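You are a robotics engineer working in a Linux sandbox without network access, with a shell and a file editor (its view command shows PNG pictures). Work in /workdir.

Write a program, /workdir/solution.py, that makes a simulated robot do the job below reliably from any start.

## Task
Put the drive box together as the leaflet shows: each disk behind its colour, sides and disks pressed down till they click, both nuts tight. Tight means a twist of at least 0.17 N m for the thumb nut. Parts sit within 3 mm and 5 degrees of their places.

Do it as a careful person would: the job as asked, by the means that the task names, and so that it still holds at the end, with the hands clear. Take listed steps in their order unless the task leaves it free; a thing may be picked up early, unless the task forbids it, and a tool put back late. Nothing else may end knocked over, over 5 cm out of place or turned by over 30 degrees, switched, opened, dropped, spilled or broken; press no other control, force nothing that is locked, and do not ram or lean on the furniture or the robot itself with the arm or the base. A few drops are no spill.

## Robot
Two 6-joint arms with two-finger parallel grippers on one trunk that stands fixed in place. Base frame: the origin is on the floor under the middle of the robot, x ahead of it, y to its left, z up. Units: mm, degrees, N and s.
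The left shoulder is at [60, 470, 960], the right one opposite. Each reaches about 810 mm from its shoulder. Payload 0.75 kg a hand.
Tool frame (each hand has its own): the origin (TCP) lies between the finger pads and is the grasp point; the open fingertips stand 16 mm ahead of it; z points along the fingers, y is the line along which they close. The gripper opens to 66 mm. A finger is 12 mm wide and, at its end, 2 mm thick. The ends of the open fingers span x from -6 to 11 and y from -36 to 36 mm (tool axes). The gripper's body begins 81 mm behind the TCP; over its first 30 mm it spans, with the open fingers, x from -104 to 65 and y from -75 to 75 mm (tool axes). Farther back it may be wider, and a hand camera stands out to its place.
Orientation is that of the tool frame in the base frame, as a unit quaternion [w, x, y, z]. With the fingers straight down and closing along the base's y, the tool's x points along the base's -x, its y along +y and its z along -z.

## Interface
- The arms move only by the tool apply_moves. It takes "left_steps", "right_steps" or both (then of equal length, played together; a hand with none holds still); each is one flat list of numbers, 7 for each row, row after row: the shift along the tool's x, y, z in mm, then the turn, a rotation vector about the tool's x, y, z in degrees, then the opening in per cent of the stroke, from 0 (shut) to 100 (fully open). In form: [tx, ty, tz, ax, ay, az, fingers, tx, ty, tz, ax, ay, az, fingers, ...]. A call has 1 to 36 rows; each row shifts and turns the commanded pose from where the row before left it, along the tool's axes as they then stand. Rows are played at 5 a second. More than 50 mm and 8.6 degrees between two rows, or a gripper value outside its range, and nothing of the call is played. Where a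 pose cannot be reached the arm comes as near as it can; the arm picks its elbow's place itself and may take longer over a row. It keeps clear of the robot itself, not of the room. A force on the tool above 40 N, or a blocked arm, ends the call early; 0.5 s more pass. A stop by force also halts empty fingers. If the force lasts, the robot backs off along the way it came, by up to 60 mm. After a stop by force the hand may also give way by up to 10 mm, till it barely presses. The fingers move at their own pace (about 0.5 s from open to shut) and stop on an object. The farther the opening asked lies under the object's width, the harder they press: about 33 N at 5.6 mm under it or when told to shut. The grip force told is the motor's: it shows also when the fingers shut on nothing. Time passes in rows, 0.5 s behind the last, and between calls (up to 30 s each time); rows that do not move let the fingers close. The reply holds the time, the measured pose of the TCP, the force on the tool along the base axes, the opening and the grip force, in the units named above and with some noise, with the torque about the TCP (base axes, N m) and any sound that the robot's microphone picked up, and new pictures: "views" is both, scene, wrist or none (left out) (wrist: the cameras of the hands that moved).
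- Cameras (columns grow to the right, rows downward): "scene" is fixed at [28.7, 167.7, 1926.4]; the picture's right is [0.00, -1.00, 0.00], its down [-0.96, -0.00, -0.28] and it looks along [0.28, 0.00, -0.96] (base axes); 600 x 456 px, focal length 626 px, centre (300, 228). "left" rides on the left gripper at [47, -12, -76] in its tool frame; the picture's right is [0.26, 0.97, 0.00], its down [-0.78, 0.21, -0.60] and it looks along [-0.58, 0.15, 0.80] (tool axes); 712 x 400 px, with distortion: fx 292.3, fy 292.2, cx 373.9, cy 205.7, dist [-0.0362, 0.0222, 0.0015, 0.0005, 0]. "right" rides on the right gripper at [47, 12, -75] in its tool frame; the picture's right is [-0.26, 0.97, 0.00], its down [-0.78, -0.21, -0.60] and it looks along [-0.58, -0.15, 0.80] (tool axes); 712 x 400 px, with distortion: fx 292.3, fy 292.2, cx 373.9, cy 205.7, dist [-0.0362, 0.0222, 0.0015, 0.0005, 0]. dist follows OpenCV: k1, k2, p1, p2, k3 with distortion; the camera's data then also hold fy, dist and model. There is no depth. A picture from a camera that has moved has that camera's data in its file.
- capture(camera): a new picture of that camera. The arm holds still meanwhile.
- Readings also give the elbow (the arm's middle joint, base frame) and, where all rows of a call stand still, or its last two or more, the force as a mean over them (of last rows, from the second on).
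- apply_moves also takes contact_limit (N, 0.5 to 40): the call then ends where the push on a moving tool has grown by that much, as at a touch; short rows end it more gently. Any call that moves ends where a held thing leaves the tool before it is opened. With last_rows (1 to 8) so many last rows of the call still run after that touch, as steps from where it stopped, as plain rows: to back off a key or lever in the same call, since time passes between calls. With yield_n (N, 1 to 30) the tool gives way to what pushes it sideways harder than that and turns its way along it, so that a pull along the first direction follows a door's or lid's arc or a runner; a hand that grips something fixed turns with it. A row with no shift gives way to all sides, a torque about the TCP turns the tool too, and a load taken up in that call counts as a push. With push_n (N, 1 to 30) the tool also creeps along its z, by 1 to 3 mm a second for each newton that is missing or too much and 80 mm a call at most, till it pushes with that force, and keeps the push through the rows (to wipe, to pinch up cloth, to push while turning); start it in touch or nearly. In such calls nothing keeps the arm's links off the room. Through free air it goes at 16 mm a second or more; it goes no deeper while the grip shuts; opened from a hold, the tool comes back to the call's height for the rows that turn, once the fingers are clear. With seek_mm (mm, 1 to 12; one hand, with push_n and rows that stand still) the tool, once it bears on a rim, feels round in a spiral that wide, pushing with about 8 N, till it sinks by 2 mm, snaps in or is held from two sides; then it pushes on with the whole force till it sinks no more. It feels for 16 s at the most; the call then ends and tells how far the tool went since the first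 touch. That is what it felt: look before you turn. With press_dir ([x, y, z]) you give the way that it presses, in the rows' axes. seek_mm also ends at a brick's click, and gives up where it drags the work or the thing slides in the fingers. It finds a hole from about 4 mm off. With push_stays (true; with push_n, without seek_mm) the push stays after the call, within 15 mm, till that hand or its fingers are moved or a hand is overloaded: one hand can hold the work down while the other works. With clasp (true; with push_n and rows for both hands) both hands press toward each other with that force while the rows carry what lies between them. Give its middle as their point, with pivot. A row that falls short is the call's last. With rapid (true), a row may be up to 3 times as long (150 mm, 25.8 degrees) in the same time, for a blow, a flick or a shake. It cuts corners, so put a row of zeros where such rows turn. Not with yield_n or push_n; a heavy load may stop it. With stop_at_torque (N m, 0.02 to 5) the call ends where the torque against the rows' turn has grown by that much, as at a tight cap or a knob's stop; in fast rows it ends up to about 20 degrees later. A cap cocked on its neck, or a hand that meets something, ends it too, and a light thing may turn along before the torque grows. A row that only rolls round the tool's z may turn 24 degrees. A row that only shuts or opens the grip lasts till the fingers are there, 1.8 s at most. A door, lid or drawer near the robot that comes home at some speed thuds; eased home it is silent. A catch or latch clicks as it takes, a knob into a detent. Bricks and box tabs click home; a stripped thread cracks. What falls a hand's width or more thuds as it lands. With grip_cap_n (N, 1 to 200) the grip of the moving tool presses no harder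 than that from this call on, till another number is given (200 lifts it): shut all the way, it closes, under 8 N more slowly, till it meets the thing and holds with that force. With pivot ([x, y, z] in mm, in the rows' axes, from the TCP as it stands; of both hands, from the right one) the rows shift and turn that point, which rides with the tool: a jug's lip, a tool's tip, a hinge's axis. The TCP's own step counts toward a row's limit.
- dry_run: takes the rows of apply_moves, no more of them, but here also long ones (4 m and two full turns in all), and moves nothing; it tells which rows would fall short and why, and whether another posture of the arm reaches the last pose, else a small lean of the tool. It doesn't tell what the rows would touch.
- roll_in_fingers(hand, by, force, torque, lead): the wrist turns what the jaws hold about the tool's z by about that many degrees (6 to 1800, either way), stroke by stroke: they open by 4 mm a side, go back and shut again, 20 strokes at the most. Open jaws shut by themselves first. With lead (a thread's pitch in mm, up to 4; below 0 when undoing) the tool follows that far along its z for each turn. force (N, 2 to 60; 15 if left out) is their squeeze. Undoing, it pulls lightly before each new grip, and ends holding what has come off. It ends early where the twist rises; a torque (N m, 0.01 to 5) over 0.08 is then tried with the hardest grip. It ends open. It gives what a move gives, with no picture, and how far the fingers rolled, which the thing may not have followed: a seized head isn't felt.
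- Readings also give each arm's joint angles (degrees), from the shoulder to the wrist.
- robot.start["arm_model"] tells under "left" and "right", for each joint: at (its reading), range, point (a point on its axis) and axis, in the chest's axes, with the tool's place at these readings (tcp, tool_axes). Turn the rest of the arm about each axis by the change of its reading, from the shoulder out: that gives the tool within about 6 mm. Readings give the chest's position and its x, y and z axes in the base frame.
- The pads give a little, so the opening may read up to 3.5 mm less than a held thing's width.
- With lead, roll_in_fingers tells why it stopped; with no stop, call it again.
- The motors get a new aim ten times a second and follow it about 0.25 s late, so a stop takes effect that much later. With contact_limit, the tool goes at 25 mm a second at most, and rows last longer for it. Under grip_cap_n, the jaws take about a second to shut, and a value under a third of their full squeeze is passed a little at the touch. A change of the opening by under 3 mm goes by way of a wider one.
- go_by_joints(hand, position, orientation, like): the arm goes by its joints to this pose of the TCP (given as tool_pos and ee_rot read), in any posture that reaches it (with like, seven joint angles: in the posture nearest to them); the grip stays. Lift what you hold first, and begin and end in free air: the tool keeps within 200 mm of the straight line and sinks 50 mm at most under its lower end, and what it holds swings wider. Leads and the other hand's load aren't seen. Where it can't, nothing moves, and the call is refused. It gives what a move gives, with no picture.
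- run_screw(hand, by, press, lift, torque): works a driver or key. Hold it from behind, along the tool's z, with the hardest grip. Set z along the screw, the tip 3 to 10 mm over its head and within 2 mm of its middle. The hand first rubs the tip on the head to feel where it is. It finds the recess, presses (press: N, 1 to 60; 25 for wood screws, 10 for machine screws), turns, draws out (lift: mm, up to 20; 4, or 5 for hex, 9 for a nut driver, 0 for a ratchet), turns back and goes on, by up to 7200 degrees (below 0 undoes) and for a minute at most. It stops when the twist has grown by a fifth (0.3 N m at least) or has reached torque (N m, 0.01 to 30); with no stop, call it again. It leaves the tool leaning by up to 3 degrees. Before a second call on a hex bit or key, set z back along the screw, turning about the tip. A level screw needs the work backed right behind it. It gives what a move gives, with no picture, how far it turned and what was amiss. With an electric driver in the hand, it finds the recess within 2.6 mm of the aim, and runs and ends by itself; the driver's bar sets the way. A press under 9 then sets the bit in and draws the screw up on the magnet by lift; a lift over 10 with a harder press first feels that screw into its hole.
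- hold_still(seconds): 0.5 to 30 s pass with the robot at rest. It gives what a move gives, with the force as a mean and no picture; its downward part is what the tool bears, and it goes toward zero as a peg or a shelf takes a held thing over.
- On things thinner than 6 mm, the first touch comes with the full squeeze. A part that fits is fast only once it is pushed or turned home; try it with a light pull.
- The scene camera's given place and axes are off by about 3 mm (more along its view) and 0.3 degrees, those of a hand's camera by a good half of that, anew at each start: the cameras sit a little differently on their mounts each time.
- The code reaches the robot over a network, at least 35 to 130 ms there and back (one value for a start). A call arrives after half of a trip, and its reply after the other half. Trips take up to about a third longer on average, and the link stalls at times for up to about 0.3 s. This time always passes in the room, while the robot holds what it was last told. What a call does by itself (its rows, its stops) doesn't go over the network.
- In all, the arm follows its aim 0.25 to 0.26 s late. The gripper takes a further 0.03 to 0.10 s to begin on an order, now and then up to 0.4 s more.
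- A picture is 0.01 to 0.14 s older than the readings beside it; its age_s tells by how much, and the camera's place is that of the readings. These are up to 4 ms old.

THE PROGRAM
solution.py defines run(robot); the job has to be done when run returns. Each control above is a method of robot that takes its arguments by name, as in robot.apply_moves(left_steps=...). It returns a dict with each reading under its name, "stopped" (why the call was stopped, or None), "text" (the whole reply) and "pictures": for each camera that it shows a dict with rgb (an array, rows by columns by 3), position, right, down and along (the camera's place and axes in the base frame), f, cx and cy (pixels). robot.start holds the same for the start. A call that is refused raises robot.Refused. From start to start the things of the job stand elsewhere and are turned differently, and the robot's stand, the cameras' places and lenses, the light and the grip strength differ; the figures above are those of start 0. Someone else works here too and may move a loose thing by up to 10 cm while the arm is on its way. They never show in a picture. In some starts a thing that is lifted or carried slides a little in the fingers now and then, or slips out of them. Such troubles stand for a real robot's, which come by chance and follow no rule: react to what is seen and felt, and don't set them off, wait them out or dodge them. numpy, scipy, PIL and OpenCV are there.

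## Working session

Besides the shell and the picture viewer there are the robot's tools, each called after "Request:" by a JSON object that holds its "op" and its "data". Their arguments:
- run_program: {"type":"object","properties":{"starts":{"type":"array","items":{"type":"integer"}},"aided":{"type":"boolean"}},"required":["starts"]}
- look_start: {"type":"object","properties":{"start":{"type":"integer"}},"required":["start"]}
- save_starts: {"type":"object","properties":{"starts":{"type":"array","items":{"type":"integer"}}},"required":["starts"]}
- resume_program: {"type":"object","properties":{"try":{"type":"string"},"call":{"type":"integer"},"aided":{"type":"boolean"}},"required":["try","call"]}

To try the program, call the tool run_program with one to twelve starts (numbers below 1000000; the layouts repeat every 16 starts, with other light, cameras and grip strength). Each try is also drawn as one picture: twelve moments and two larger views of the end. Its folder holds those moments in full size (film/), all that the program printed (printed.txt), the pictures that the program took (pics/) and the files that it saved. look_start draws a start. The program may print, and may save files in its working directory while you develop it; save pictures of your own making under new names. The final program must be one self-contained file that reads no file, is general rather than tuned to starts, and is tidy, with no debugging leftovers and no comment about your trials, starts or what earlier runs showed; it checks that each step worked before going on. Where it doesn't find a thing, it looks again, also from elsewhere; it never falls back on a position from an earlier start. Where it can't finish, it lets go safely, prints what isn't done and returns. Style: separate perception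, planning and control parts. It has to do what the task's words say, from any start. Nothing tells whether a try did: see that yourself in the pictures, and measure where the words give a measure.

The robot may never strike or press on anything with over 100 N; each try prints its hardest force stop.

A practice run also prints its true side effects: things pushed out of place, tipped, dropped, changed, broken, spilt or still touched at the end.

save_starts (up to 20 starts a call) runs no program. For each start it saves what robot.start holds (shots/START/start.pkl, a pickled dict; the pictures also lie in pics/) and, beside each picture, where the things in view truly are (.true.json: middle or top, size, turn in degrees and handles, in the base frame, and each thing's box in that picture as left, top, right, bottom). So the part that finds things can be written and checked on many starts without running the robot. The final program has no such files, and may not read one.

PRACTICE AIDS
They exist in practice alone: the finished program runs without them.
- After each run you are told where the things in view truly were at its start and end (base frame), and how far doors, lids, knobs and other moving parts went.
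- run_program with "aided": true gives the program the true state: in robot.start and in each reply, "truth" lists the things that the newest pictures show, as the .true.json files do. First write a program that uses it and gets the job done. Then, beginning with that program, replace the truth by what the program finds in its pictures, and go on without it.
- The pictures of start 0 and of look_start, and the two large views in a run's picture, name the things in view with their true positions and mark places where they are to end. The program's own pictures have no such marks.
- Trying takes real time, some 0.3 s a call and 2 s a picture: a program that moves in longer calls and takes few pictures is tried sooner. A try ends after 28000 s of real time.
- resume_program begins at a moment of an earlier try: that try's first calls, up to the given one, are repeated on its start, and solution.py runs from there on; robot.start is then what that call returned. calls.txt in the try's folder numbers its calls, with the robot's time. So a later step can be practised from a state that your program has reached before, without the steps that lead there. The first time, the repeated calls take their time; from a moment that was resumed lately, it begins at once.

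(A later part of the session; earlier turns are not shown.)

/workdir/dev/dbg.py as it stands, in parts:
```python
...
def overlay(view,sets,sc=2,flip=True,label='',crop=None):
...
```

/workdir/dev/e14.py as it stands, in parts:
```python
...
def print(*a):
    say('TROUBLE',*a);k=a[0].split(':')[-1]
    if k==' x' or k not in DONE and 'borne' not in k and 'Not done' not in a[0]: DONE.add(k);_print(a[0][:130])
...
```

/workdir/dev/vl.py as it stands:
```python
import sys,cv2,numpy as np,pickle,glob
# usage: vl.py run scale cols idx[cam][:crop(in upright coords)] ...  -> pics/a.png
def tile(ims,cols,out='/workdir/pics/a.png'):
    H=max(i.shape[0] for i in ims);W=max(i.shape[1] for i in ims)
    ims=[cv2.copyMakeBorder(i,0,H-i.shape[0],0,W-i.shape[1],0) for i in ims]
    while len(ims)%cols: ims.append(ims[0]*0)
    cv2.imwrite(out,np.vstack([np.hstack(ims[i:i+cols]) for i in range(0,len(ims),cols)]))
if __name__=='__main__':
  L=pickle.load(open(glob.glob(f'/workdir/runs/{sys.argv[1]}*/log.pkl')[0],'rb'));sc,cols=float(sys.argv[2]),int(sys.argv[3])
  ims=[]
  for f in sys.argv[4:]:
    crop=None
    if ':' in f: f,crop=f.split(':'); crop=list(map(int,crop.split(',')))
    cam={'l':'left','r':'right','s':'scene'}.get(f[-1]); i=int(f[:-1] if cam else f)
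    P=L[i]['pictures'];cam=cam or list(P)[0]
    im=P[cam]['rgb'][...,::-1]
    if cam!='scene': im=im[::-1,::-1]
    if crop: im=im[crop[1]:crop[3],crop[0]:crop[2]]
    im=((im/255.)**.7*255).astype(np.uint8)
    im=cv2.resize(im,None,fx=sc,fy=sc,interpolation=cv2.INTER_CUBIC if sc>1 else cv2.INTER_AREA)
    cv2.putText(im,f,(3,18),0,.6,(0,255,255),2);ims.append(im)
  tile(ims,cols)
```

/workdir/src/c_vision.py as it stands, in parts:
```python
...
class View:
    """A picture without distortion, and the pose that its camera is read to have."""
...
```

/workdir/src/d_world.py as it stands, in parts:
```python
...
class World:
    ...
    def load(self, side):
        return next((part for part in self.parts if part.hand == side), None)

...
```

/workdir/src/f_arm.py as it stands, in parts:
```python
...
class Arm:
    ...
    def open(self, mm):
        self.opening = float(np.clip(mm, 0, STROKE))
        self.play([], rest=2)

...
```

```bash
cd /workdir; cat src/d_world.py
```

```text
# =====================================================================================================
# Perception, part 2: calibrating the arms and keeping track of the parts
# =====================================================================================================

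SURVEYED = 170.0  # how far from its target a close look reaches


def fuse(state, covariance, predict, fit, noise):
    """Kalman update of `state` by a fit; `predict` maps a state to the fitted frame."""
    soften = np.linalg.inv(np.eye(6) + fit.information @ noise)
    information, pull = soften @ fit.information, soften @ fit.pull
    guess = state
    for _ in range(3):
        miss, slope = linearise(predict, guess, fit.frame)
        gain = covariance @ slope.T @ np.linalg.inv(np.eye(6) + information @ slope @ covariance @ slope.T)
        better = state + gain @ (pull - information @ (miss + slope @ (state - guess)))
        settled, guess = np.abs(better - guess).max() < 0.2, better
        if settled:
            break
    covariance = covariance - gain @ information @ slope @ covariance
    return guess, (covariance + covariance.T) / 2


def linearise(predict, state, frame):
    """The step from `frame` to the predicted frame, and how it changes with the state."""
    back = inv(frame)
    miss = to_step(back @ predict(state))
    nudged = np.array([to_step(back @ predict(state + nudge)) for nudge in 0.01 * np.eye(len(state))])
    return miss, (nudged - miss).T / 0.01


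def seen_as(frame, covariance):
    """Turns the covariance of a camera's pose into that of a frame which it sees."""
    carry = step_map(inv(frame))
    return carry @ covariance @ carry.T


class Calibration:
    """The board's place, and for each arm the errors of its foot, its joint readings and its camera's mount."""
    FIRST = {'left': 4, 'right': 22}
    ARM_DOUBT = [3, 3, 3, 0.4, 0.4, 0.4, 0.8, 0.8, 1, 2.5, 2.5, 4.5, 2, 2, 2, 0.2, 0.2, 0.2]
    ARM_DRIFT = [0.05, 0.05, 0.05, 0, 0, 0, 0.003, 0.005, 0.005, 0.02, 0.02, 0.02, 0.02, 0.02, 0.02, 0, 0, 0]

    def __init__(self):
        self.state = np.r_[0, 0, USUAL_BOARD_HEIGHT, 0, np.zeros(36)]
        self.covariance = np.diag(np.r_[np.zeros(4), self.ARM_DOUBT, self.ARM_DOUBT] ** 2)

    def set_board(self, frame):
        self.state[:4] = *frame[:3, 3], heading(frame)
        self.covariance[:4], self.covariance[:, :4] = 0, 0
        self.covariance[:4, :4] = np.diag([8.0, 8.0, 8.0, 1.0]) ** 2

    def doubt_board(self, mm):
        """Allows for the board having slid by about that much."""
        self.covariance[:4, :4] += np.diag([mm, mm, 0, mm / 3]) ** 2

    def drift(self, side):
        index = self.FIRST[side] + np.arange(18)
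        self.covariance[index, index] += np.square(self.ARM_DRIFT)
        self.doubt_board(0.1)

    def _errors(self, side, state):
        return (self.state if state is None else state)[self.FIRST[side]:][:18].reshape(3, 6)

    def board(self, state=None):
        x, y, z, yaw = (self.state if state is None else state)[:4]
        return pose((x, y, z), rot(z=yaw))

    def shoulder(self, side, state=None):
        return inv(self.board(state)) @ pose(SHOULDER[side]) @ from_step(self._errors(side, state)[0])

    def mount(self, side, state=None):
        return CAMERA_MOUNT[side] @ from_step(self._errors(side, state)[2])

    def tool(self, side, joints, state=None):
        """Where the tool truly is, in the board frame, at these joint readings."""
        return self.shoulder(side, state) @ arm_chain(joints + self._errors(side, state)[1])[2]

    def bodies(self, side, joints, width):
        shoulder = self.shoulder(side)
        return [(shape, shoulder @ place) for shape, place in arm_bodies(joints + self._errors(side, None)[1], width)]

    def joints(self, side, tool):
        """The joint readings at which the tool truly has this pose."""
        return arm_joints(inv(self.shoulder(side)) @ tool) - self._errors(side, None)[1]

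    def expect(self, predict):
        frame = predict(self.state)
        slope = linearise(predict, self.state, frame)[1]
        return frame, slope @ self.covariance @ slope.T

    def update(self, predict, fit, noise):
        self.state, self.covariance = fuse(self.state, self.covariance, predict, fit, noise)


class Sight:
    """A picture together with the pose of the board in its camera."""

    def __init__(self, camera, view, frame, score):
        self.camera, self.view, self.frame, self.score = camera, view, frame, score


def plan_view(view, frame, xs, ys, z):
    """Tones of a grid of points on a level plane, which of them the picture shows, and the points in the camera."""
    points = apply(frame, np.stack(np.broadcast_arrays(xs[:, None], ys[None, :], z), axis=-1))
    pixels = view.pixels(points).clip(-1e4, 1e4)
    return tones(view.colours(pixels)), view.shows(pixels) & (points[..., 2] > 20), points


def rectangle_kernel(half_x, half_y, yaw, cell, border):
    """+1 inside a turned rectangle and -1 on a border round it."""
    reach = int(np.hypot(half_x + border, half_y + border) / cell)
    x, y = np.mgrid[-reach:reach + 1, -reach:reach + 1] * cell
    cos, sin = np.cos(np.radians(yaw)), np.sin(np.radians(yaw))
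    outside = np.maximum(np.abs(cos * x + sin * y) - half_x, np.abs(cos * y - sin * x) - half_y)
    return np.where(outside < 0, 1, np.where(outside < border, -1, 0)).astype(np.float32)


def guess_board(view):
    """The board's pose in the base frame, from the blue rectangle that it makes on the pale table."""
    cell = 8.0
    xs, ys = np.arange(0, 1000, cell), np.arange(-900, 900, cell)
    tone, shown, _ = plan_view(view, inv(view.read), xs, ys, USUAL_BOARD_HEIGHT)
    unlike = np.median(tone[shown & (tone[..., 0] > np.percentile(tone[shown][:, 0], 75))], axis=0) - tone
    blue = np.clip(unlike[..., 1:].sum(-1) / 0.2 - 1, 0, 1)
    pale = np.clip(2 - unlike[..., 0] / 0.25, 0, 1) * (1 - blue)
    evidence = ((blue - 0.5 * pale) * shown).astype(np.float32)
    yaws = np.arange(-60, 61, 2.0)
    scores = np.array([cv2.filter2D(evidence, -1, rectangle_kernel(np.ptp(BOARD_XS) / 2, BOARD_HALF_Y, yaw, cell, 24),
                                    borderType=cv2.BORDER_CONSTANT) for yaw in yaws])
    k, i, j = np.unravel_index(scores.argmax(), scores.shape)
    return pose((xs[i], ys[j], USUAL_BOARD_HEIGHT), rot(z=yaws[k])) @ shift(-np.mean(BOARD_XS))


def edge_field(tone):
    """The direction of edges as doubled angles, so that their sign is lost; about 1 long at a clear edge."""
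    along_x, along_y = np.gradient(np.atleast_3d(cv2.GaussianBlur(tone, (0, 0), 1.0)), axis=(0, 1))
    energy = (along_x ** 2 + along_y ** 2).sum(-1) + 0.03 ** 2
    return (along_x ** 2 - along_y ** 2).sum(-1) / energy, (2 * along_x * along_y).sum(-1) / energy


def footprint(corners, cell):
    """A picture, centred on the origin, of the outline that these corners have from above."""
    reach = int(np.abs(corners[:, :2]).max() / cell) + 5
    rim = cv2.convexHull(np.rint(16 * (corners[:, 1::-1] / cell + reach)).astype(np.int32))
    picture = cv2.fillConvexPoly(np.zeros((2 * reach + 1,) * 2, np.uint8), rim, 255, cv2.LINE_AA, 4)
    return picture.astype(np.float32) / 255


def likely_places(sight, shape, floor, known):
    """(score, pose) of the spots where a picture seems to show a shape that lies on a floor of this height."""
    cell = 2.5
    xs, ys = np.arange(-330, 270, cell), np.arange(-520, 620, cell)
    corners = shape.solids[0].corners
    tone, shown, points = plan_view(sight.view, sight.frame, xs, ys, floor + corners[:, 2].max())
    depth, expected = cast(sight.view, known, sight.view.pixels(points[shown]))
    bare = depth > points[shown][:, 2] - 12
    if bare.sum() < 100:
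        return []
    light = np.nanmedian((tone[shown] - expected)[bare], axis=0)
    shown[shown] = bare
    unlike = np.linalg.norm((tone - light - tones(PAINT[shape.solids[0].paint][0])) * (1, 2, 2), axis=-1)
    maps = [(each * shown).astype(np.float32) for each in (*edge_field(tone), np.exp(-(unlike / 0.6) ** 2))]
    yaws = np.arange(0, 180, 3) if np.ptp(corners, axis=0).max() > 30 else [0]
    scores = []
    for yaw in yaws:
        inside = footprint(corners @ rot(z=yaw).T, cell)
        rim = np.array(edge_field(0.1 * inside[..., None]))
        kernels = [*rim / np.hypot(*rim).sum(), 0.5 * inside / inside.sum()]
        scores.append(sum(cv2.filter2D(each, -1, kernel, borderType=cv2.BORDER_CONSTANT)
                          for each, kernel in zip(maps, kernels)))
    best, turns = np.max(scores, axis=0), np.argmax(scores, axis=0)
    peaks = np.argwhere((best == cv2.dilate(best, np.ones((15, 15), np.uint8))) & (best > 0.6))
    return [(float(best[i, j]), shift(xs[i], ys[j], floor) @ turn(z=yaws[turns[i, j]])) for i, j in peaks]


def relief(sight, *neighbours):
    """Points of the board frame on the edges that a picture shows, by where they lie in pictures from close by."""
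    def tone(view):
        return tones(view.smooth) * np.float32([1, 2.5, 2.5])

    def patches(picture, pixels):
        patch = cv2.remap(picture, pixels.astype(np.float32), None, cv2.INTER_LINEAR)
        patch -= patch.mean(0)
        return patch / np.sqrt(np.einsum('ijk,ijk->j', patch, patch) + 0.03 ** 2)[:, None]

    edges = cv2.Canny(np.clip(80 * tone(sight.view) + (-220, 128, 128), 0, 255).astype(np.uint8), 20, 40)
    pixels = np.argwhere((edges > 0) & (sight.view.usable > 0))[:30000, ::-1]
    pixels = pixels + 1.7 * np.array(list(itertools.product((0, -1, 1), repeat=2)))[:, None]
    rays, own = sight.view.rays(pixels), patches(tone(sight.view), pixels)
    depths = 1 / np.linspace(1 / 110, 1 / 600, 270)
    costs = np.zeros((len(depths), pixels.shape[1]))
    for other in neighbours:
        frame, picture = other.frame @ inv(sight.frame), tone(other.view)
        for cost, depth in zip(costs, depths):
            at = other.view.pixels(apply(frame, depth * rays))
            cost += np.where(other.view.shows(at[0]), ((patches(picture, at) - own) ** 2).sum(0).sum(1), 1)
    best, least = costs.argmin(0), costs.min(0)
    rival = np.where(np.abs(np.arange(len(depths))[:, None] - best) > 4, costs, np.inf).min(0)
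    sure = (least < 0.25) & (rival > 1.5 * least + 0.04)
    return apply(inv(sight.frame), (rays[0] * depths[best, None])[sure])


def box_on_points(shape, points):
    """The pose at which the faces, and above all the edges, of a shape's bounding box meet most of these points."""
    rng, half = np.random.default_rng(0), (shape.high - shape.low) / 2
    points = rng.permutation(points[np.unique(points // 3, axis=0, return_index=True)[1]])[:500]
    turns = Rotation.from_quat(rng.normal(size=(3000, 4))).as_matrix()
    places = rng.choice(points, 3000) + (turns @ (half * rng.uniform(-1, 1, (3000, 3)))[..., None])[..., 0]
    for scale in 0.4 * 0.88 ** np.arange(28):
        outside = np.sort(np.abs((points - places[:, None]) @ turns) - half) / (2 + 15 * scale)
        nearness = 1 / (1 + outside[..., 1:] ** 2)
        scores = (nearness[..., 1] * (1 + nearness[..., 0])).mean(1) - 0.001 * places[:, 2]
        best = np.tile(np.argsort(-scores)[:50], 10)
        steps = scale * rng.normal(size=(500, 6)) * (np.arange(500) >= 50)[:, None] * (rng.random((500, 6)) < 0.4)
        places = places[best] + (turns[best] @ (half.mean() * steps[:, :3, None]))[..., 0]
        turns = turns[best] @ Rotation.from_rotvec(steps[:, 3:]).as_matrix()
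    return pose(places[0], turns[0])


def on_edges(points, shape, place, width=2.0):
    """About how many of the points lie on the edges of a shape that has this pose."""
    return np.exp(-0.5 * (shape.tree.query(apply(inv(place), points))[0] / width) ** 2).sum()


def drawn_to(points, shape, place, doubt):
    """A pose near this one at which the shape's edges run through most of the points."""
    rng, points = np.random.default_rng(0), points[::1 + len(points) // 200]
    best = np.zeros((4, 6))
    for scale in 1.5 * 0.75 ** np.arange(8):
        steps = np.vstack([best, np.repeat(best, 15, axis=0) + scale * rng.multivariate_normal(np.zeros(6), doubt, 60)])
        counts = np.array([on_edges(points, shape, place @ from_step(step), 1 + scale) for step in steps])
        best = steps[np.argsort(-counts)[:4]]
    return place @ from_step(best[0])


def ways_to_lie(part, box):
    """The poses that a part may have if its bounding box has about this pose, each with the doubt about it."""
    middle = pose(-part.shape.middle)
    if part.kind != 'nut':
        return [(box @ middle @ flip, seen_as(middle, spread(3, 2.5))) for flip in part.shape.flips]
    lies = [turn(z=yaw) @ turn(y=lean) @ middle
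            for yaw, lean in [(0, 0), (0, 180), *itertools.product(range(0, 360, 30), (NUT_LEAN, 90))]]
    return [(grounded(part.shape, pose(box[:3, 3]) @ lie), seen_as(lie, spread((2, 2, 0.3), (0.5, 0.5, 8))))
            for lie in lies]


def name_colours(sight, points):
    """Which of the disks' colours a picture shows at each of four points of the board frame; None if unclear."""
    pixels = sight.view.pixels(apply(sight.frame, points))
    if not sight.view.shows(pixels).all():
        return None
    seen = tones(sight.view.colours(pixels[None])[0])[:, 1:]
    known = {colour: tones(np.mean(PAINT[colour], axis=0))[1:] for colour in DISK_COLOURS}

    def likeness(order):
        expected = np.array([known[colour] for colour in order])
        return np.corrcoef(*[(each - each.mean(0)).ravel() for each in (seen, expected)])[0, 1]

    best = max(itertools.permutations(DISK_COLOURS), key=likeness)
    return best if likeness(best) > 0.9 else None


class World:
    """All that is known of the board, the parts and the hands."""
    GOOD_FIT, FAIR_FIT, POOR_FIT, GOOD_RATING, FEWEST_POINTS = 0.5, 0.42, 0.33, 0.62, 20

    def __init__(self):
        self.calibration = Calibration()
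        self.board = Part('fixture', 'board', board_shape(), np.eye(4))
        self.base = Part('fixture', 'base', base_shape(), np.eye(4))
        self.parts = kit_list()
        self.joints, self.width = {}, {}

    def take_readings(self, reply):
        for side in SIDES:
            if side + '_tool_pos' in reply:
                angles = np.delete(reply[side + '_joint angles'], 2) * JOINT_SIGNS[side]
                place = np.array(reply[side + '_tool_pos']) - SHOULDER[side]
                read = pose(place, Rotation.from_quat(np.roll(reply[side + '_ee_rot'], -1)).as_matrix())
                self.joints[side] = arm_joints(between(read, pose(place, arm_chain(angles)[2][:3, :3]), 0.5))
                self.width[side] = reply[side + '_width']

    def tool(self, side):
        return self.calibration.tool(side, self.joints[side])

    def bodies(self, side):
        return self.calibration.bodies(side, self.joints[side], self.width[side])

    def of_kind(self, kind):
        return [part for part in self.parts if part.kind == kind]

    def things(self, but=None):
        """Everything whose pose is known."""
        return [part for part in (self.board, self.base, *self.parts) if part.pose is not None and part is not but]

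    def rack(self, part):
        return None if part.rack is None else self.board.pose @ part.rack

    def leans_in_rack(self, part):
        """Whether a disk or card stands so askew in its rack that it would jam if it were lifted as it is."""
        mm, degrees = gap(part.pose, self.rack(part)) if part.slotted else (0, 0)
        return mm < 4 and 2 < degrees < 12

    def load(self, side):
        return next((part for part in self.parts if part.hand == side), None)

    def place(self, part):
        """A part's pose in the board frame."""
        return self.tool(part.hand) @ part.pose if part.hand else part.pose

    def _hiders(self, camera, frame, parts):
        """The given parts and the hands, save for the camera's own, as bodies in the camera's frame."""
        bodies = [(part.shape, self.place(part)) for part in parts]
        bodies += [body for side in SIDES if side != camera for body in self.bodies(side)]
        return [(shape, frame @ place) for shape, place in bodies]

    def _fit_landmarks(self, camera, view, frame, covariance):
        landmarks = [(part.shape, part.pose) for part in self.things() if part.landmark]
        others = [part for part in self.things() if not part.landmark]
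        return Fit(view, landmarks, frame, covariance, self._hiders(camera, frame, others))

    def overview(self, picture):
        """The scene camera's sight of the board."""
        view = View(picture)
        fit = self._fit_landmarks('scene', view, inv(view.read) @ self.calibration.board(), spread(10, (0.4, 0.4, 1.5)))
        return Sight('scene', view, fit.frame, fit.score)

    def find_board(self, picture):
        """Looks for the board all over the scene camera's picture. Tells whether it is there."""
        self.calibration.set_board(guess_board(View(picture)))
        sight = self.overview(picture)
        self.calibration.set_board(sight.view.read @ sight.frame)
        return sight.score > self.GOOD_FIT

    def see_fingers(self, side, picture):
        """Refines the camera's mount by where the fingertips stand in its picture."""
        def predict(state):
            return inv(self.calibration.mount(side, state))

        frame, covariance = self.calibration.expect(predict)
        fit = Fit(View(picture), fingers_at(self.width[side]), frame, covariance + spread(0.3, 0.05))
        if fit.score > self.GOOD_FIT:
            self.calibration.update(predict, fit, spread(0.15, 0.3))

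    def glance(self, side, picture):
        """A hand camera's sight of the board as the calibration has it."""
        view, tool = View(picture), inv(self.calibration.mount(side))
        view.blank([(shape, tool @ place) for shape, place in fingers_at(self.width[side])])
        return Sight(side, view, tool @ inv(self.tool(side)), 0.0)

    def see(self, side, picture):
        """Fits the landmarks to a hand camera's picture, and refines the calibration by it."""
        def predict(state):
            return inv(self.calibration.tool(side, self.joints[side], state) @ self.calibration.mount(side, state))

        view = self.glance(side, picture).view
        self.calibration.drift(side)
        frame, covariance = self.calibration.expect(predict)
        fit = self._fit_landmarks(side, view, frame, covariance + seen_as(frame, spread(0.4, 0.15)))
        if fit.score < self.GOOD_FIT or fit.count < 2 * self.FEWEST_POINTS:
            return Sight(side, view, frame, 0.0)
        self.calibration.update(predict, fit, seen_as(fit.frame, spread(0.2, 0.06)))
        return Sight(side, view, fit.frame, fit.score)

    def read_disks(self, sight):
        """Gives the disks the colours that they show in their racks. Tells whether these are clear."""
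        disks = self.of_kind('disk')
        colours = name_colours(sight, [apply(disk.pose, disk.top) for disk in disks])
        for disk, colour in zip(disks, colours or ()):
            disk.name, disk.shape = colour + ' disk', disk_shape(colour)
        return bool(colours)

    def read_swatches(self, sight):
        """Gives each disk the bay behind its colour on the front panel. Tells whether the colours are clear."""
        front, disks = self.of_kind('panel')[1], {disk.name: disk for disk in self.of_kind('disk')}
        colours = name_colours(sight, apply(front.pose, [(-1.6, y, SWATCH_Z) for y in BAYS]))
        if colours:
            front.shape = panel_shape(1, 'white', colours)
            for number, (colour, bay) in enumerate(zip(colours, BAYS), self.parts.index(front) + 1):
                self.parts[number] = disks[colour + ' disk']
                self.parts[number].seat = disk_seat(bay)
        return bool(colours)

    def guesses(self, part, sight):
        """(likeness, pose) of the places at which a picture seems to show a loose part, the likeliest first."""
        known = self._hiders(sight.camera, sight.frame, self.things(but=part))
        if part.kind == 'lid':
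            places = likely_places(sight, part.shape, TABLE_Z / 4, known)
        else:
            places = [(likeness, place) for floor in (0, TABLE_Z)
                      for likeness, place in likely_places(sight, part.shape, floor, known)
                      if floor == ground_height(place)]
        twins = [other for other in self.things(but=part) if other.kind == part.kind]
        return sorted((place for place in places if all(gap(place[1], twin.pose)[0] > 20 for twin in twins)),
                      key=lambda place: -place[0])

    def spot(self, part, sight):
        """Looks for a loose part all over a hand camera's picture. Tells whether it is there."""
        doubt = spread((3, 3, 0.5), 0.5) if part.kind == 'nut' else spread((6, 6, 4), (3, 6, 2))
        rated = []
        for likeness, place in self.guesses(part, sight)[:4]:
            for yaw in (0, 180) if part.kind == 'backplane' else (0,):
                part.put(place @ turn(z=yaw), doubt)
                score = self.measure(part, sight)
                rated += [(likeness + score, part.pose, part.doubt)] * (score > 0.6)
        part.put(*max(rated, key=lambda each: each[0], default=(0, None, doubt))[1:])
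        return bool(rated)

    def match(self, part, place, doubt, sights):
        """Fits a part to several pictures, beginning at this pose. Tells how well it matches them all."""
        part.put(place, doubt, part.hand)
        for share in (0, 0.1):
            part.doubt = part.doubt + share * doubt
            fits = [self._fit_part(part, sight, self.POOR_FIT) for sight in sights]
        return sum(fit.score * fit.count for fit in fits) / (sum(fit.count for fit in fits) + self.FEWEST_POINTS)

    def flip(self, part, sight):
        """Takes a part to be the other way round if it then matches a picture much better. Tells whether it does."""
        place, doubt = part.pose, part.doubt
        scores = [self.match(part, place @ flip, seen_as(flip, doubt), [sight]) for flip in part.shape.flips]
        best = np.argmax(scores) if max(scores) > max(scores[0] + 0.12, self.GOOD_FIT) else 0
        part.put(place @ part.shape.flips[best], seen_as(part.shape.flips[best], doubt), part.hand)
        return best > 0

    def survey(self, part, groups, target):
        """Points near a target that groups of pictures show, and that lie on nothing known but maybe on this part."""
        for other, (sight, *_) in itertools.product(self.things(but=part), groups):
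            if other.kind != 'fixture' and not other.in_box and np.linalg.norm(other.pose[:3, 3] - target) < SURVEYED:
                other.doubt = other.doubt + spread(0.4, 1)
                self.measure(other, sight)
        points = np.vstack([relief(*group) for group in groups])
        points = points[(WORKPLACE.distances(points) < 0) & (np.hypot(*(points - target)[:, :2].T) < SURVEYED)]
        for other in self.things(but=part):
            points = points[other.shape.distances(apply(inv(self.place(other)), points)) > (8 if other.in_box else 3.5)]
        return points

    def rate(self, part, place, doubt, sights, points):
        """Fits a part to pictures, beginning at this pose. Tells how well it then agrees with them, with these points
        on it and with the things round it, and its pose."""
        score = self.match(part, place, doubt, sights)
        share = on_edges(points, part.shape, part.pose) / (len(points) + self.FEWEST_POINTS)
        sunk = sum(np.mean(other.shape.distances(apply(inv(other.pose) @ part.pose, part.shape.sparse)) < -2)
                   for other in self.things(but=part))
        return score + share / 2 - 3 * sunk, part.pose

    def locate(self, part, groups, target, last):
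        """Looks near a target for a part that may lie anyhow. Of poses that look alike it takes the one nearest to
        the last known. Tells whether the part is there."""
        def merit(rating):
            moved = apply(rating[1], part.shape.corners) - apply(last, part.shape.corners)
            return rating[0] - np.linalg.norm(moved, axis=1).mean() / 700

        points, sights, ratings = self.survey(part, groups, target), [group[0] for group in groups], []
        self.points = points #DBG
        while len(points) > self.FEWEST_POINTS and len(ratings) < 3:
            box = box_on_points(part.shape, points)
            on_box = (np.abs(apply(inv(box), points)) < part.shape.high - part.shape.middle + 8).all(1)
            own, points = points[on_box], points[~on_box]
            _, best = max((self.rate(part, drawn_to(own, part.shape, place, doubt), doubt / 2, sights, own)
                           for place, doubt in ways_to_lie(part, box)), key=lambda rating: rating[0])
            ratings.append(max((self.rate(part, best @ flip, spread(0.2, 0.2), sights, own)
                                for flip in part.shape.flips), key=merit))
        score, place = max(ratings, key=lambda rating: rating[0], default=(0, None))
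        part.put(place if score > self.GOOD_RATING else None, spread(1, 1))
        self.rated = [(*r, 0) for r in ratings] #DBG
        return part.pose is not None

    def measure(self, part, sight):
        """Refines a part's pose by a picture. Tells how well the part matched, from 0 to 1."""
        fit = self._fit_part(part, sight, self.FAIR_FIT if part.hand else self.GOOD_FIT)
        return fit.score if fit.count >= self.FEWEST_POINTS else 0.0

    def _fit_part(self, part, sight, least_score):
        if part.hand == sight.camera:
            carrier = inv(self.calibration.mount(part.hand))
        else:
            carrier = sight.frame @ (self.tool(part.hand) if part.hand else np.eye(4))
        frame = carrier @ part.pose
        hiders = self._hiders(sight.camera, sight.frame, self.things(but=part))
        noise = seen_as(frame, spread(0.1, 0.03))
        fit = Fit(sight.view, [(part.shape, np.eye(4))], frame, part.doubt + 4 * noise, hiders)
        if fit.count >= self.FEWEST_POINTS and fit.score > least_score:
            step, part.doubt = fuse(np.zeros(6), part.doubt, lambda step: frame @ from_step(step), fit, noise)
            part.pose = part.pose @ from_step(step)
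        return fit
```

```bash
cd /workdir; cat dev/dbg.py; cat dev/all.py; cat dev/rec.py | head -120; sed -n 592,626p runs/046_start720/calls.txt | cut -c1-100
```

```text
import pickle,glob,sys,time
sys.path.insert(0,'/workdir/dev')
from vl import tile
import numpy as np,cv2
np.set_printoptions(precision=2,suppress=True,linewidth=200)
def folder(run): return sorted(glob.glob(f'/workdir/runs/{run}*'),key=len)[0]
class Pic(dict):
    def __missing__(s,k):
        if k=='rgb': return cv2.imdecode(s['png'],1)
        raise KeyError(k)
def load(run):
    L=pickle.load(open(folder(run)+'/log.pkl','rb'))
    for l in L:
        for c,p in l.get('pictures',{}).items(): l['pictures'][c]=Pic(p)
    return L
def overlay(view,sets,sc=2,flip=True,label='',crop=None):
    im=((view.rgb[...,::-1]/255.)**.7*255).astype(np.uint8)
    im=cv2.resize(im,None,fx=sc,fy=sc,interpolation=cv2.INTER_CUBIC)
    for pts,found,*col in sets:
        px=(view.pixels(pts)+.5)*sc-.5
        for (u,v),f in zip(px,np.broadcast_to(found,len(px))):
            if abs(u)<1e4 and abs(v)<1e4: cv2.circle(im,(int(u*16),int(v*16)),12 if sc>1.4 else 6,(col[0] if col else (0,255,0)) if f else (0,0,255),-1,cv2.LINE_AA,4)
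    if flip: im=im[::-1,::-1].copy()
    if crop: im=im[int(crop[1]*sc):int(crop[3]*sc),int(crop[0]*sc):int(crop[2]*sc)].copy()
    cv2.putText(im,label,(3,18),0,.6,(0,255,255),2)
    return im
def plot(series,title='',size=(500,260)):
    """series: list of (x,y)"""
    im=np.full((size[1],size[0],3),255,np.uint8);X=np.concatenate([s[0] for s in series]);Y=np.concatenate([s[1] for s in series])
    cols=[(0,0,0),(0,0,255),(0,160,0),(255,0,0),(0,160,220),(200,0,200),(160,160,0),(120,120,120)]
    f=lambda x,y:np.c_[40+(np.array(x)-X.min())/(np.ptp(X)+1e-9)*(size[0]-50),size[1]-15-(np.array(y)-Y.min())/(np.ptp(Y)+1e-9)*(size[1]-35)].astype(np.int32)
    for y in np.linspace(Y.min(),Y.max(),5):
        p=f([X.min()],[y])[0];cv2.line(im,(40,p[1]),(size[0],p[1]),(220,220,220));cv2.putText(im,'%.2f'%y,(0,p[1]+4),0,.35,(0,0,0))
    for (x,y),c in zip(series,cols*9):
        P=f(x,y);cv2.polylines(im,[P],False,c,1,cv2.LINE_AA)
        for p in P: cv2.circle(im,tuple(p),2,c,-1)
    cv2.putText(im,title+'  x %.1f..%.1f'%(X.min(),X.max()),(45,12),0,.4,(0,0,0));return im
def cps(run): return sorted(glob.glob(folder(run)+'/cp_*'),key=lambda s:int(s.split('_')[-1][:-4]))
def world_at(cp):
    st=pickle.load(open(cp,'rb'));w=World();w.calibration.__dict__.update(st['cal']);w.parts[2].shape=panel_shape(1,'white',DISK_COLOURS)
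    for p,(n,d) in zip(w.parts,st['parts'].items()):
        p.__dict__.update({k:v for k,v in d.items() if k in('pose','doubt','hand','landmark','name','rack','seat')})
        if p.kind=='disk': p.shape=disk_shape(n.split()[0])
    return w,st['call']
def readings(w,L,i):
    st={};[st.update(l) for l in L[:i+1]];w.take_readings(st)
def sight_at(w,L,i):
    readings(w,L,i);(c,p),=L[i]['pictures'].items()
    return w.overview(p) if c=='scene' else w.see(c,p)
import glob
for f in sorted(glob.glob('/workdir/src/[a-z]_*.py'))+['/workdir/dev/dbg.py']: exec(compile(open(f).read(),f,'exec'))


import pickle,time,os,traceback
np.set_printoptions(precision=2,suppress=True,linewidth=200)
LOG=[];ARMS={}
_call=Link.call
def _rec(self,name,**a):
    r=_call(self,name,**a);d=dict(r);d['call']=name;d['args']={k:v for k,v in a.items() if 'steps' not in k};LOG.append(d);return r
Link.call=_rec
_play=Arm.play
def _p(self,aims,rest=0,**o):
    r=_play(self,aims,rest,**o);LOG[-1].update(side=self.side,aim=self.aim.copy(),q=self.joints.copy(),sense=self.sense.copy(),tool=self.tool,tag=TAG[0]);return r
Arm.play=_p
TAG=['']
FITS=[];VERB=[True]
def say(*a):
    s=' '.join(str(x) for x in a).replace(', ',' ');open('trace.txt','a').write(f'[{len(LOG)-1+BASE[0]}] '+s+'\n')
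BASE=[0]
_fit=Fit.__init__
def _f(self,view,group,frame,cov,hiders=()):
    _fit(self,view,group,frame,cov,hiders)
    if self.count>=12: FITS.append(dict(call=view.call,cam=view.cam,n=len(group),points=apply(self.frame@inv(self._last),self.outline.points),found=self.found,score=self.score,frame=self.frame))
Fit.__init__=_f
_ref=Fit._refine
def _r(self,*a): self._last=self.frame;_ref(self,*a)
Fit._refine=_r
_view=View.__init__
def _v(self,p):
    _view(self,p);self.call,self.cam=next(((i+BASE[0],c) for i in range(len(LOG)-1,-1,-1) for c,x in LOG[i].get('pictures',{}).items() if x is p),(-1,''))
View.__init__=_v
_see=World.see
def _s(self,side,*a,**k):
    T=self.tool(side);S=_see(self,side,*a,**k);say('see',side,round(S.score,2),to_step(inv(T)@self.tool(side))[:3].round(1).tolist());return S
World.see=_s
_BT=[np.eye(4)]
def BT(sight):
    for t in LOG[sight.view.call-BASE[0]].get('truth',[]):
        if t['name']=='drive box base': _BT[0]=pose((*t['centre'][:2],752),rot(z=wrap(t['yaw']+90,180)))
    return _BT[0]
_meas=World.measure
def _m(self,part,sight,*a,**k):
    T=part.pose;r=_meas(self,part,sight,*a,**k)
    try:
        est=apply(BT(sight)@self.place(part),(part.shape.low*(1,1,0)+part.shape.high)/2)
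        tr=sorted([(np.round(t['centre']-est,1).tolist(),t['tilt']) for t in LOG[sight.view.call-BASE[0]].get('truth',[]) if part.name.split()[-1 if 'nut' in part.name else 0] in t['name'] and 'job' not in t['name']],key=lambda t:np.linalg.norm(t[0]))
        say('measure',part.name,sight.camera[0],sight.view.call,round(r,2),FITS[-1]['found'].size,'step',to_step(inv(T)@part.pose).round(1).tolist(),'off',to_step(inv(part.seat)@self.place(part)).round(1).tolist(),*tr[:1])
    except Exception as e: say('dbg',repr(e))
    return r
World.measure=_m
_call2=Link.call
def _c(self,name,**a):
    q0=dict(self.world.joints)
    try: r=_call2(self,name,**a)
    except self.robot.Refused as e: LOG.append({'call':name,'refused':str(e)});say('NOTE refused',name,e);raise
    if name=='go_by_joints' and abs(self.world.joints[a['hand']]-q0[a['hand']]).max()>1.2: say('NOTE anchor',(self.world.joints[a['hand']]-q0[a['hand']]).round(1).tolist())
    if r.get('heard'): say('SOUND',r['heard'])
    if r['stopped']: say('STOPPED',r['stopped'])
    if 'out of reach' in r['text']: say('REACH')
    for s in SIDES:
        if s+'_steps' in a:
            held=[p for p in self.world.parts if p.hand==s];T=self.world.tool(s)
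            say(' mv',s[0],*([to_step(inv(p.seat)@self.world.place(p)).round(1).tolist() for p in held] or ['tip',apply(T,FINGERTIP).round(1).tolist()]),'w',r[s+'_width'],'F',np.round(r[s+'_contact_force']).astype(int).tolist(),'Mz',r[s+'_moment'][2],'tw',round(float(np.dot(r[s+'_moment'],T[:3,2])/T[2,2]),2),'g',r[s+'_grip_force'])
    return r
Link.call=_c
def checkpoint(c,name):
    r=c.link.robot;rep=c.link.reply;c.link.robot=c.link.reply=None
    st=dict(call=len(LOG)-1+BASE[0],cal=c.world.calibration.__dict__,clicks=c.link.clicks,parts={p.name:{k:v for k,v in p.__dict__.items() if k!='shape'} for p in c.world.parts},arms={s:{k:v for k,v in a.__dict__.items() if k not in('link','world')} for s,a in c.arms.items()})
    c.link.robot=r;c.link.reply=rep;pickle.dump(st,open(f'cp_{st["call"]}.pkl','wb'));say('CHECKPOINT',name,max(l.get('time_s',0) for l in LOG),c.world.calibration.state[:4])
def restore(c,path):
    st=pickle.load(open(path,'rb'));BASE[0]=st['call'];c.world.calibration.__dict__.update(st['cal'])
    c.link.clicks=st.get('clicks',6);c.world.parts[2].shape=panel_shape(1,'white',DISK_COLOURS)
    for p,(n,d) in zip(c.world.parts,st['parts'].items()):
        p.__dict__.update({k:v for k,v in d.items() if k in('pose','doubt','hand','landmark','name','rack') or k=='seat' and p.kind=='nut'})
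        if p.kind=='disk': p.shape=disk_shape(n.split()[0])
    for s,d in st['arms'].items(): c.arms[s].__dict__.update(d)
def finish():
    for l in LOG:
        for p in l.get('pictures',{}).values(): p['png']=cv2.imencode('.png',np.asarray(p.pop('rgb'),np.uint8))[1]
    pickle.dump([{}]*BASE[0]+LOG,open('log.pkl','wb'));pickle.dump(FITS,open('fits.pkl','wb'))
592 1100.5 s apply_moves
593 1103.5 s apply_moves
594 1104.3 s go_by_joints
595 1104.4 s capture
596 1106.3 s apply_moves
597 1106.4 s capture
598 1108.4 s apply_moves
599 1108.5 s capture
600 1113.5 s apply_moves
601 1114.2 s go_by_joints
602 1114.3 s capture
603 1116.5 s apply_moves
604 1116.6 s capture
605 1118.6 s apply_moves
606 1118.7 s capture
607 1126.8 s apply_moves
608 1127.6 s go_by_joints
609 1127.7 s capture
610 1129.7 s apply_moves
611 1129.8 s capture
612 1131.8 s apply_moves
613 1131.9 s capture
614 1136.4 s apply_moves
615 1137.2 s go_by_joints
616 1143.1 s apply_moves
617 1143.9 s go_by_joints
618 1144.0 s capture
619 1146.0 s apply_moves
620 1146.1 s capture
621 1148.1 s apply_moves
622 1148.2 s capture
623 1182.2 s apply_moves
624 1183.0 s go_by_joints
625 1183.0 s capture
626 1184.6 s apply_moves
```

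```bash
cd /workdir; cat > dev/t42.py <<'E'
exec(open('/workdir/dev/all.py').read())
L=load('046_start720')
ims=[]
for i in (595,602,609,618,625,641):
    (c,p),=L[i]['pictures'].items()
    v=View(p); ims.append(overlay(v,[],sc=1,label=f'{i} {c}'))
    print(i,[(t['name'],t['centre'],t['yaw'],t['tilt']) for t in L[i]['truth'] if 'lid' in t['name']])
cv2.imwrite('/workdir/pics/a.png',np.vstack([np.hstack(ims[k:k+2]) for k in (0,2,4)]))
E
python3 dev/t42.py; grep -n "def lid_shape" -A22 src/b_kit.py; grep -n "flips" src/*.py | head; grep -n "class Part" -A60 src/b_kit.py
```

```text
595 [('drive box lid', [537.0, 403.0, 765.0], -81.0, 155)]
602 [('drive box lid', [537.0, 403.0, 765.0], -81.0, 155)]
609 [('drive box lid', [537.0, 403.0, 765.0], -81.0, 155)]
618 [('drive box lid', [537.0, 403.0, 765.0], -81.0, 155)]
625 [('drive box lid', [537.0, 403.0, 765.0], -81.0, 155)]
641 [('drive box lid', [417.0, 280.0, 931.0], -90.0, 8)]
120:def lid_shape():
121-    holes = [drum(0, y, 3, (1, LID_THICKNESS + 0.05), 'shiny') for y in (-POST_Y, POST_Y)]
122-    return Shape([block(41.8, 110, (0, LID_THICKNESS), 'lid'), block(7.5, 39, (LID_THICKNESS, 20.4), 'handle'), *holes])
123-
124-
125-def nut_shape():
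126-    return Shape([drum(0, 0, NUT_RADIUS, (NUT_COLLAR, NUT_HEIGHT), 'nut', sides=24),
127-                  drum(0, 0, 4.7, (0, NUT_COLLAR), 'shiny'),
128-                  drum(0, 0, 2.8, (6, NUT_HEIGHT + 0.05), 'black', sides=16)])
129-
130-
131-class Part:
132-    """A thing of the job. `rack` is its pose at the start (None if it lies about loose), `seat` its pose in the
133-    box, and `rim` the height over its seat at which it first meets the box."""
134-
135-    def __init__(self, kind, name, shape, rack, seat=None, rim=0):
136-        self.kind, self.name, self.shape, self.rack, self.seat, self.rim = kind, name, shape, rack, seat, rim
137-        self.latches, self.slotted = kind in ('panel', 'disk'), kind in ('disk', 'card')
138-        self.plain_back = kind in ('backplane', 'panel') or name == 'controller'
139-        self.pose, self.doubt, self.hand = rack, spread(0.5, 0.5), None
140-        self.landmark, self.fallen, self.last_seen = rack is not None, False, rack
141-        self.odd_tries = []  # the tool's poses at which it has been gripped after a fall
142-
src/a_geometry.py:148:        self.flips = [pose(self.middle) @ turn(*180 * axis) @ pose(-self.middle) for axis in np.eye(4, 3, -1)]
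src/d_world.py:243:        return [(box @ middle @ flip, seen_as(middle, spread(3, 2.5))) for flip in part.shape.flips]
src/d_world.py:423:        scores = [self.match(part, place @ flip, seen_as(flip, doubt), [sight]) for flip in part.shape.flips]
src/d_world.py:425:        part.put(place @ part.shape.flips[best], seen_as(part.shape.flips[best], doubt), part.hand)
src/d_world.py:465:                                for flip in part.shape.flips), key=merit))
131:class Part:
132-    """A thing of the job. `rack` is its pose at the start (None if it lies about loose), `seat` its pose in the
133-    box, and `rim` the height over its seat at which it first meets the box."""
134-
135-    def __init__(self, kind, name, shape, rack, seat=None, rim=0):
136-        self.kind, self.name, self.shape, self.rack, self.seat, self.rim = kind, name, shape, rack, seat, rim
137-        self.latches, self.slotted = kind in ('panel', 'disk'), kind in ('disk', 'card')
138-        self.plain_back = kind in ('backplane', 'panel') or name == 'controller'
139-        self.pose, self.doubt, self.hand = rack, spread(0.5, 0.5), None
140-        self.landmark, self.fallen, self.last_seen = rack is not None, False, rack
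141-        self.odd_tries = []  # the tool's poses at which it has been gripped after a fall
142-
143-    def put(self, place, doubt, hand=None):
144-        """The pose is in the board frame or, while a hand holds the part, in that tool's frame."""
145-        self.pose, self.doubt, self.hand, self.landmark = place, doubt, hand, False
146-        if place is not None and not hand:
147-            self.last_seen = place
148-
149-    @property
150-    def in_box(self):
151-        loose = self.pose is None or self.seat is None or self.hand
152-        return not loose and gap(self.pose, self.seat)[0] < 25
153-
154-    @property
155-    def askew(self):
156-        middle = pose(self.shape.middle)
157-        mm, degrees = gap(self.pose @ middle, self.seat @ middle)
158-        return mm > 2.5 or degrees > 3
159-
160-    @property
161-    def top(self):
162-        """The point at which it can be pressed down."""
163-        tops = {'panel': (self.shape.middle[0], 15, PANEL_HEIGHT), 'backplane': (0, 7, 2)}
164-        return np.array(tops.get(self.kind, (0, 0, self.shape.high[2])))
165-
166-
167-def kit_list():
168-    """The parts in the leaflet's order. The disks get their colours and seats once these have been seen."""
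169-    across = turn(z=90)
170-    return [
171-        Part('backplane', 'backplane', backplane_shape(), shift(-120, 0, 8.3), shift(0, 8, BASE_TOP), 5),
172-        Part('panel', 'rear panel', panel_shape(-1, 'grey'), shift(-5, 155.05) @ across, shift(RAIL_X, 0, BASE_TOP), 8),
173-        Part('panel', 'front panel', panel_shape(1, 'white', ['shiny'] * 4), shift(-5, 199.95) @ across,
174-             shift(-RAIL_X, 0, BASE_TOP), 8),
175-        *[Part('disk', 'disk', disk_shape('shiny'), shift(80, rack), disk_seat(bay), 101)
176-          for rack, bay in zip(DISK_RACKS, BAYS)],
177-        Part('card', 'controller', controller_shape(), shift(-40, -165.7) @ turn(x=3), shift(0, -48, RAIL_TOP), 102),
178-        Part('card', 'filter', filter_shape(), shift(-40, -226), shift(0, 78, RAIL_TOP), 102),
179-        Part('card', 'fan', fan_shape(), shift(-40, -286), shift(0, -76, RAIL_TOP), 102),
180-        Part('lid', 'lid', lid_shape(), None, shift(0, 0, POST_TOP), 13),
181-        *[Part('nut', name, nut_shape(), None, shift(0, y, LID_TOP), 10)
182-          for name, y in (('left nut', POST_Y), ('right nut', -POST_Y))]]
183-
184-
185-def disk_seat(bay):
186-    return shift(0, bay, BASE_TOP + 2.8)
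187-
188-
189-# =====================================================================================================
190-# The robot: kinematics of an arm and the shape of a hand
191-# =====================================================================================================
```

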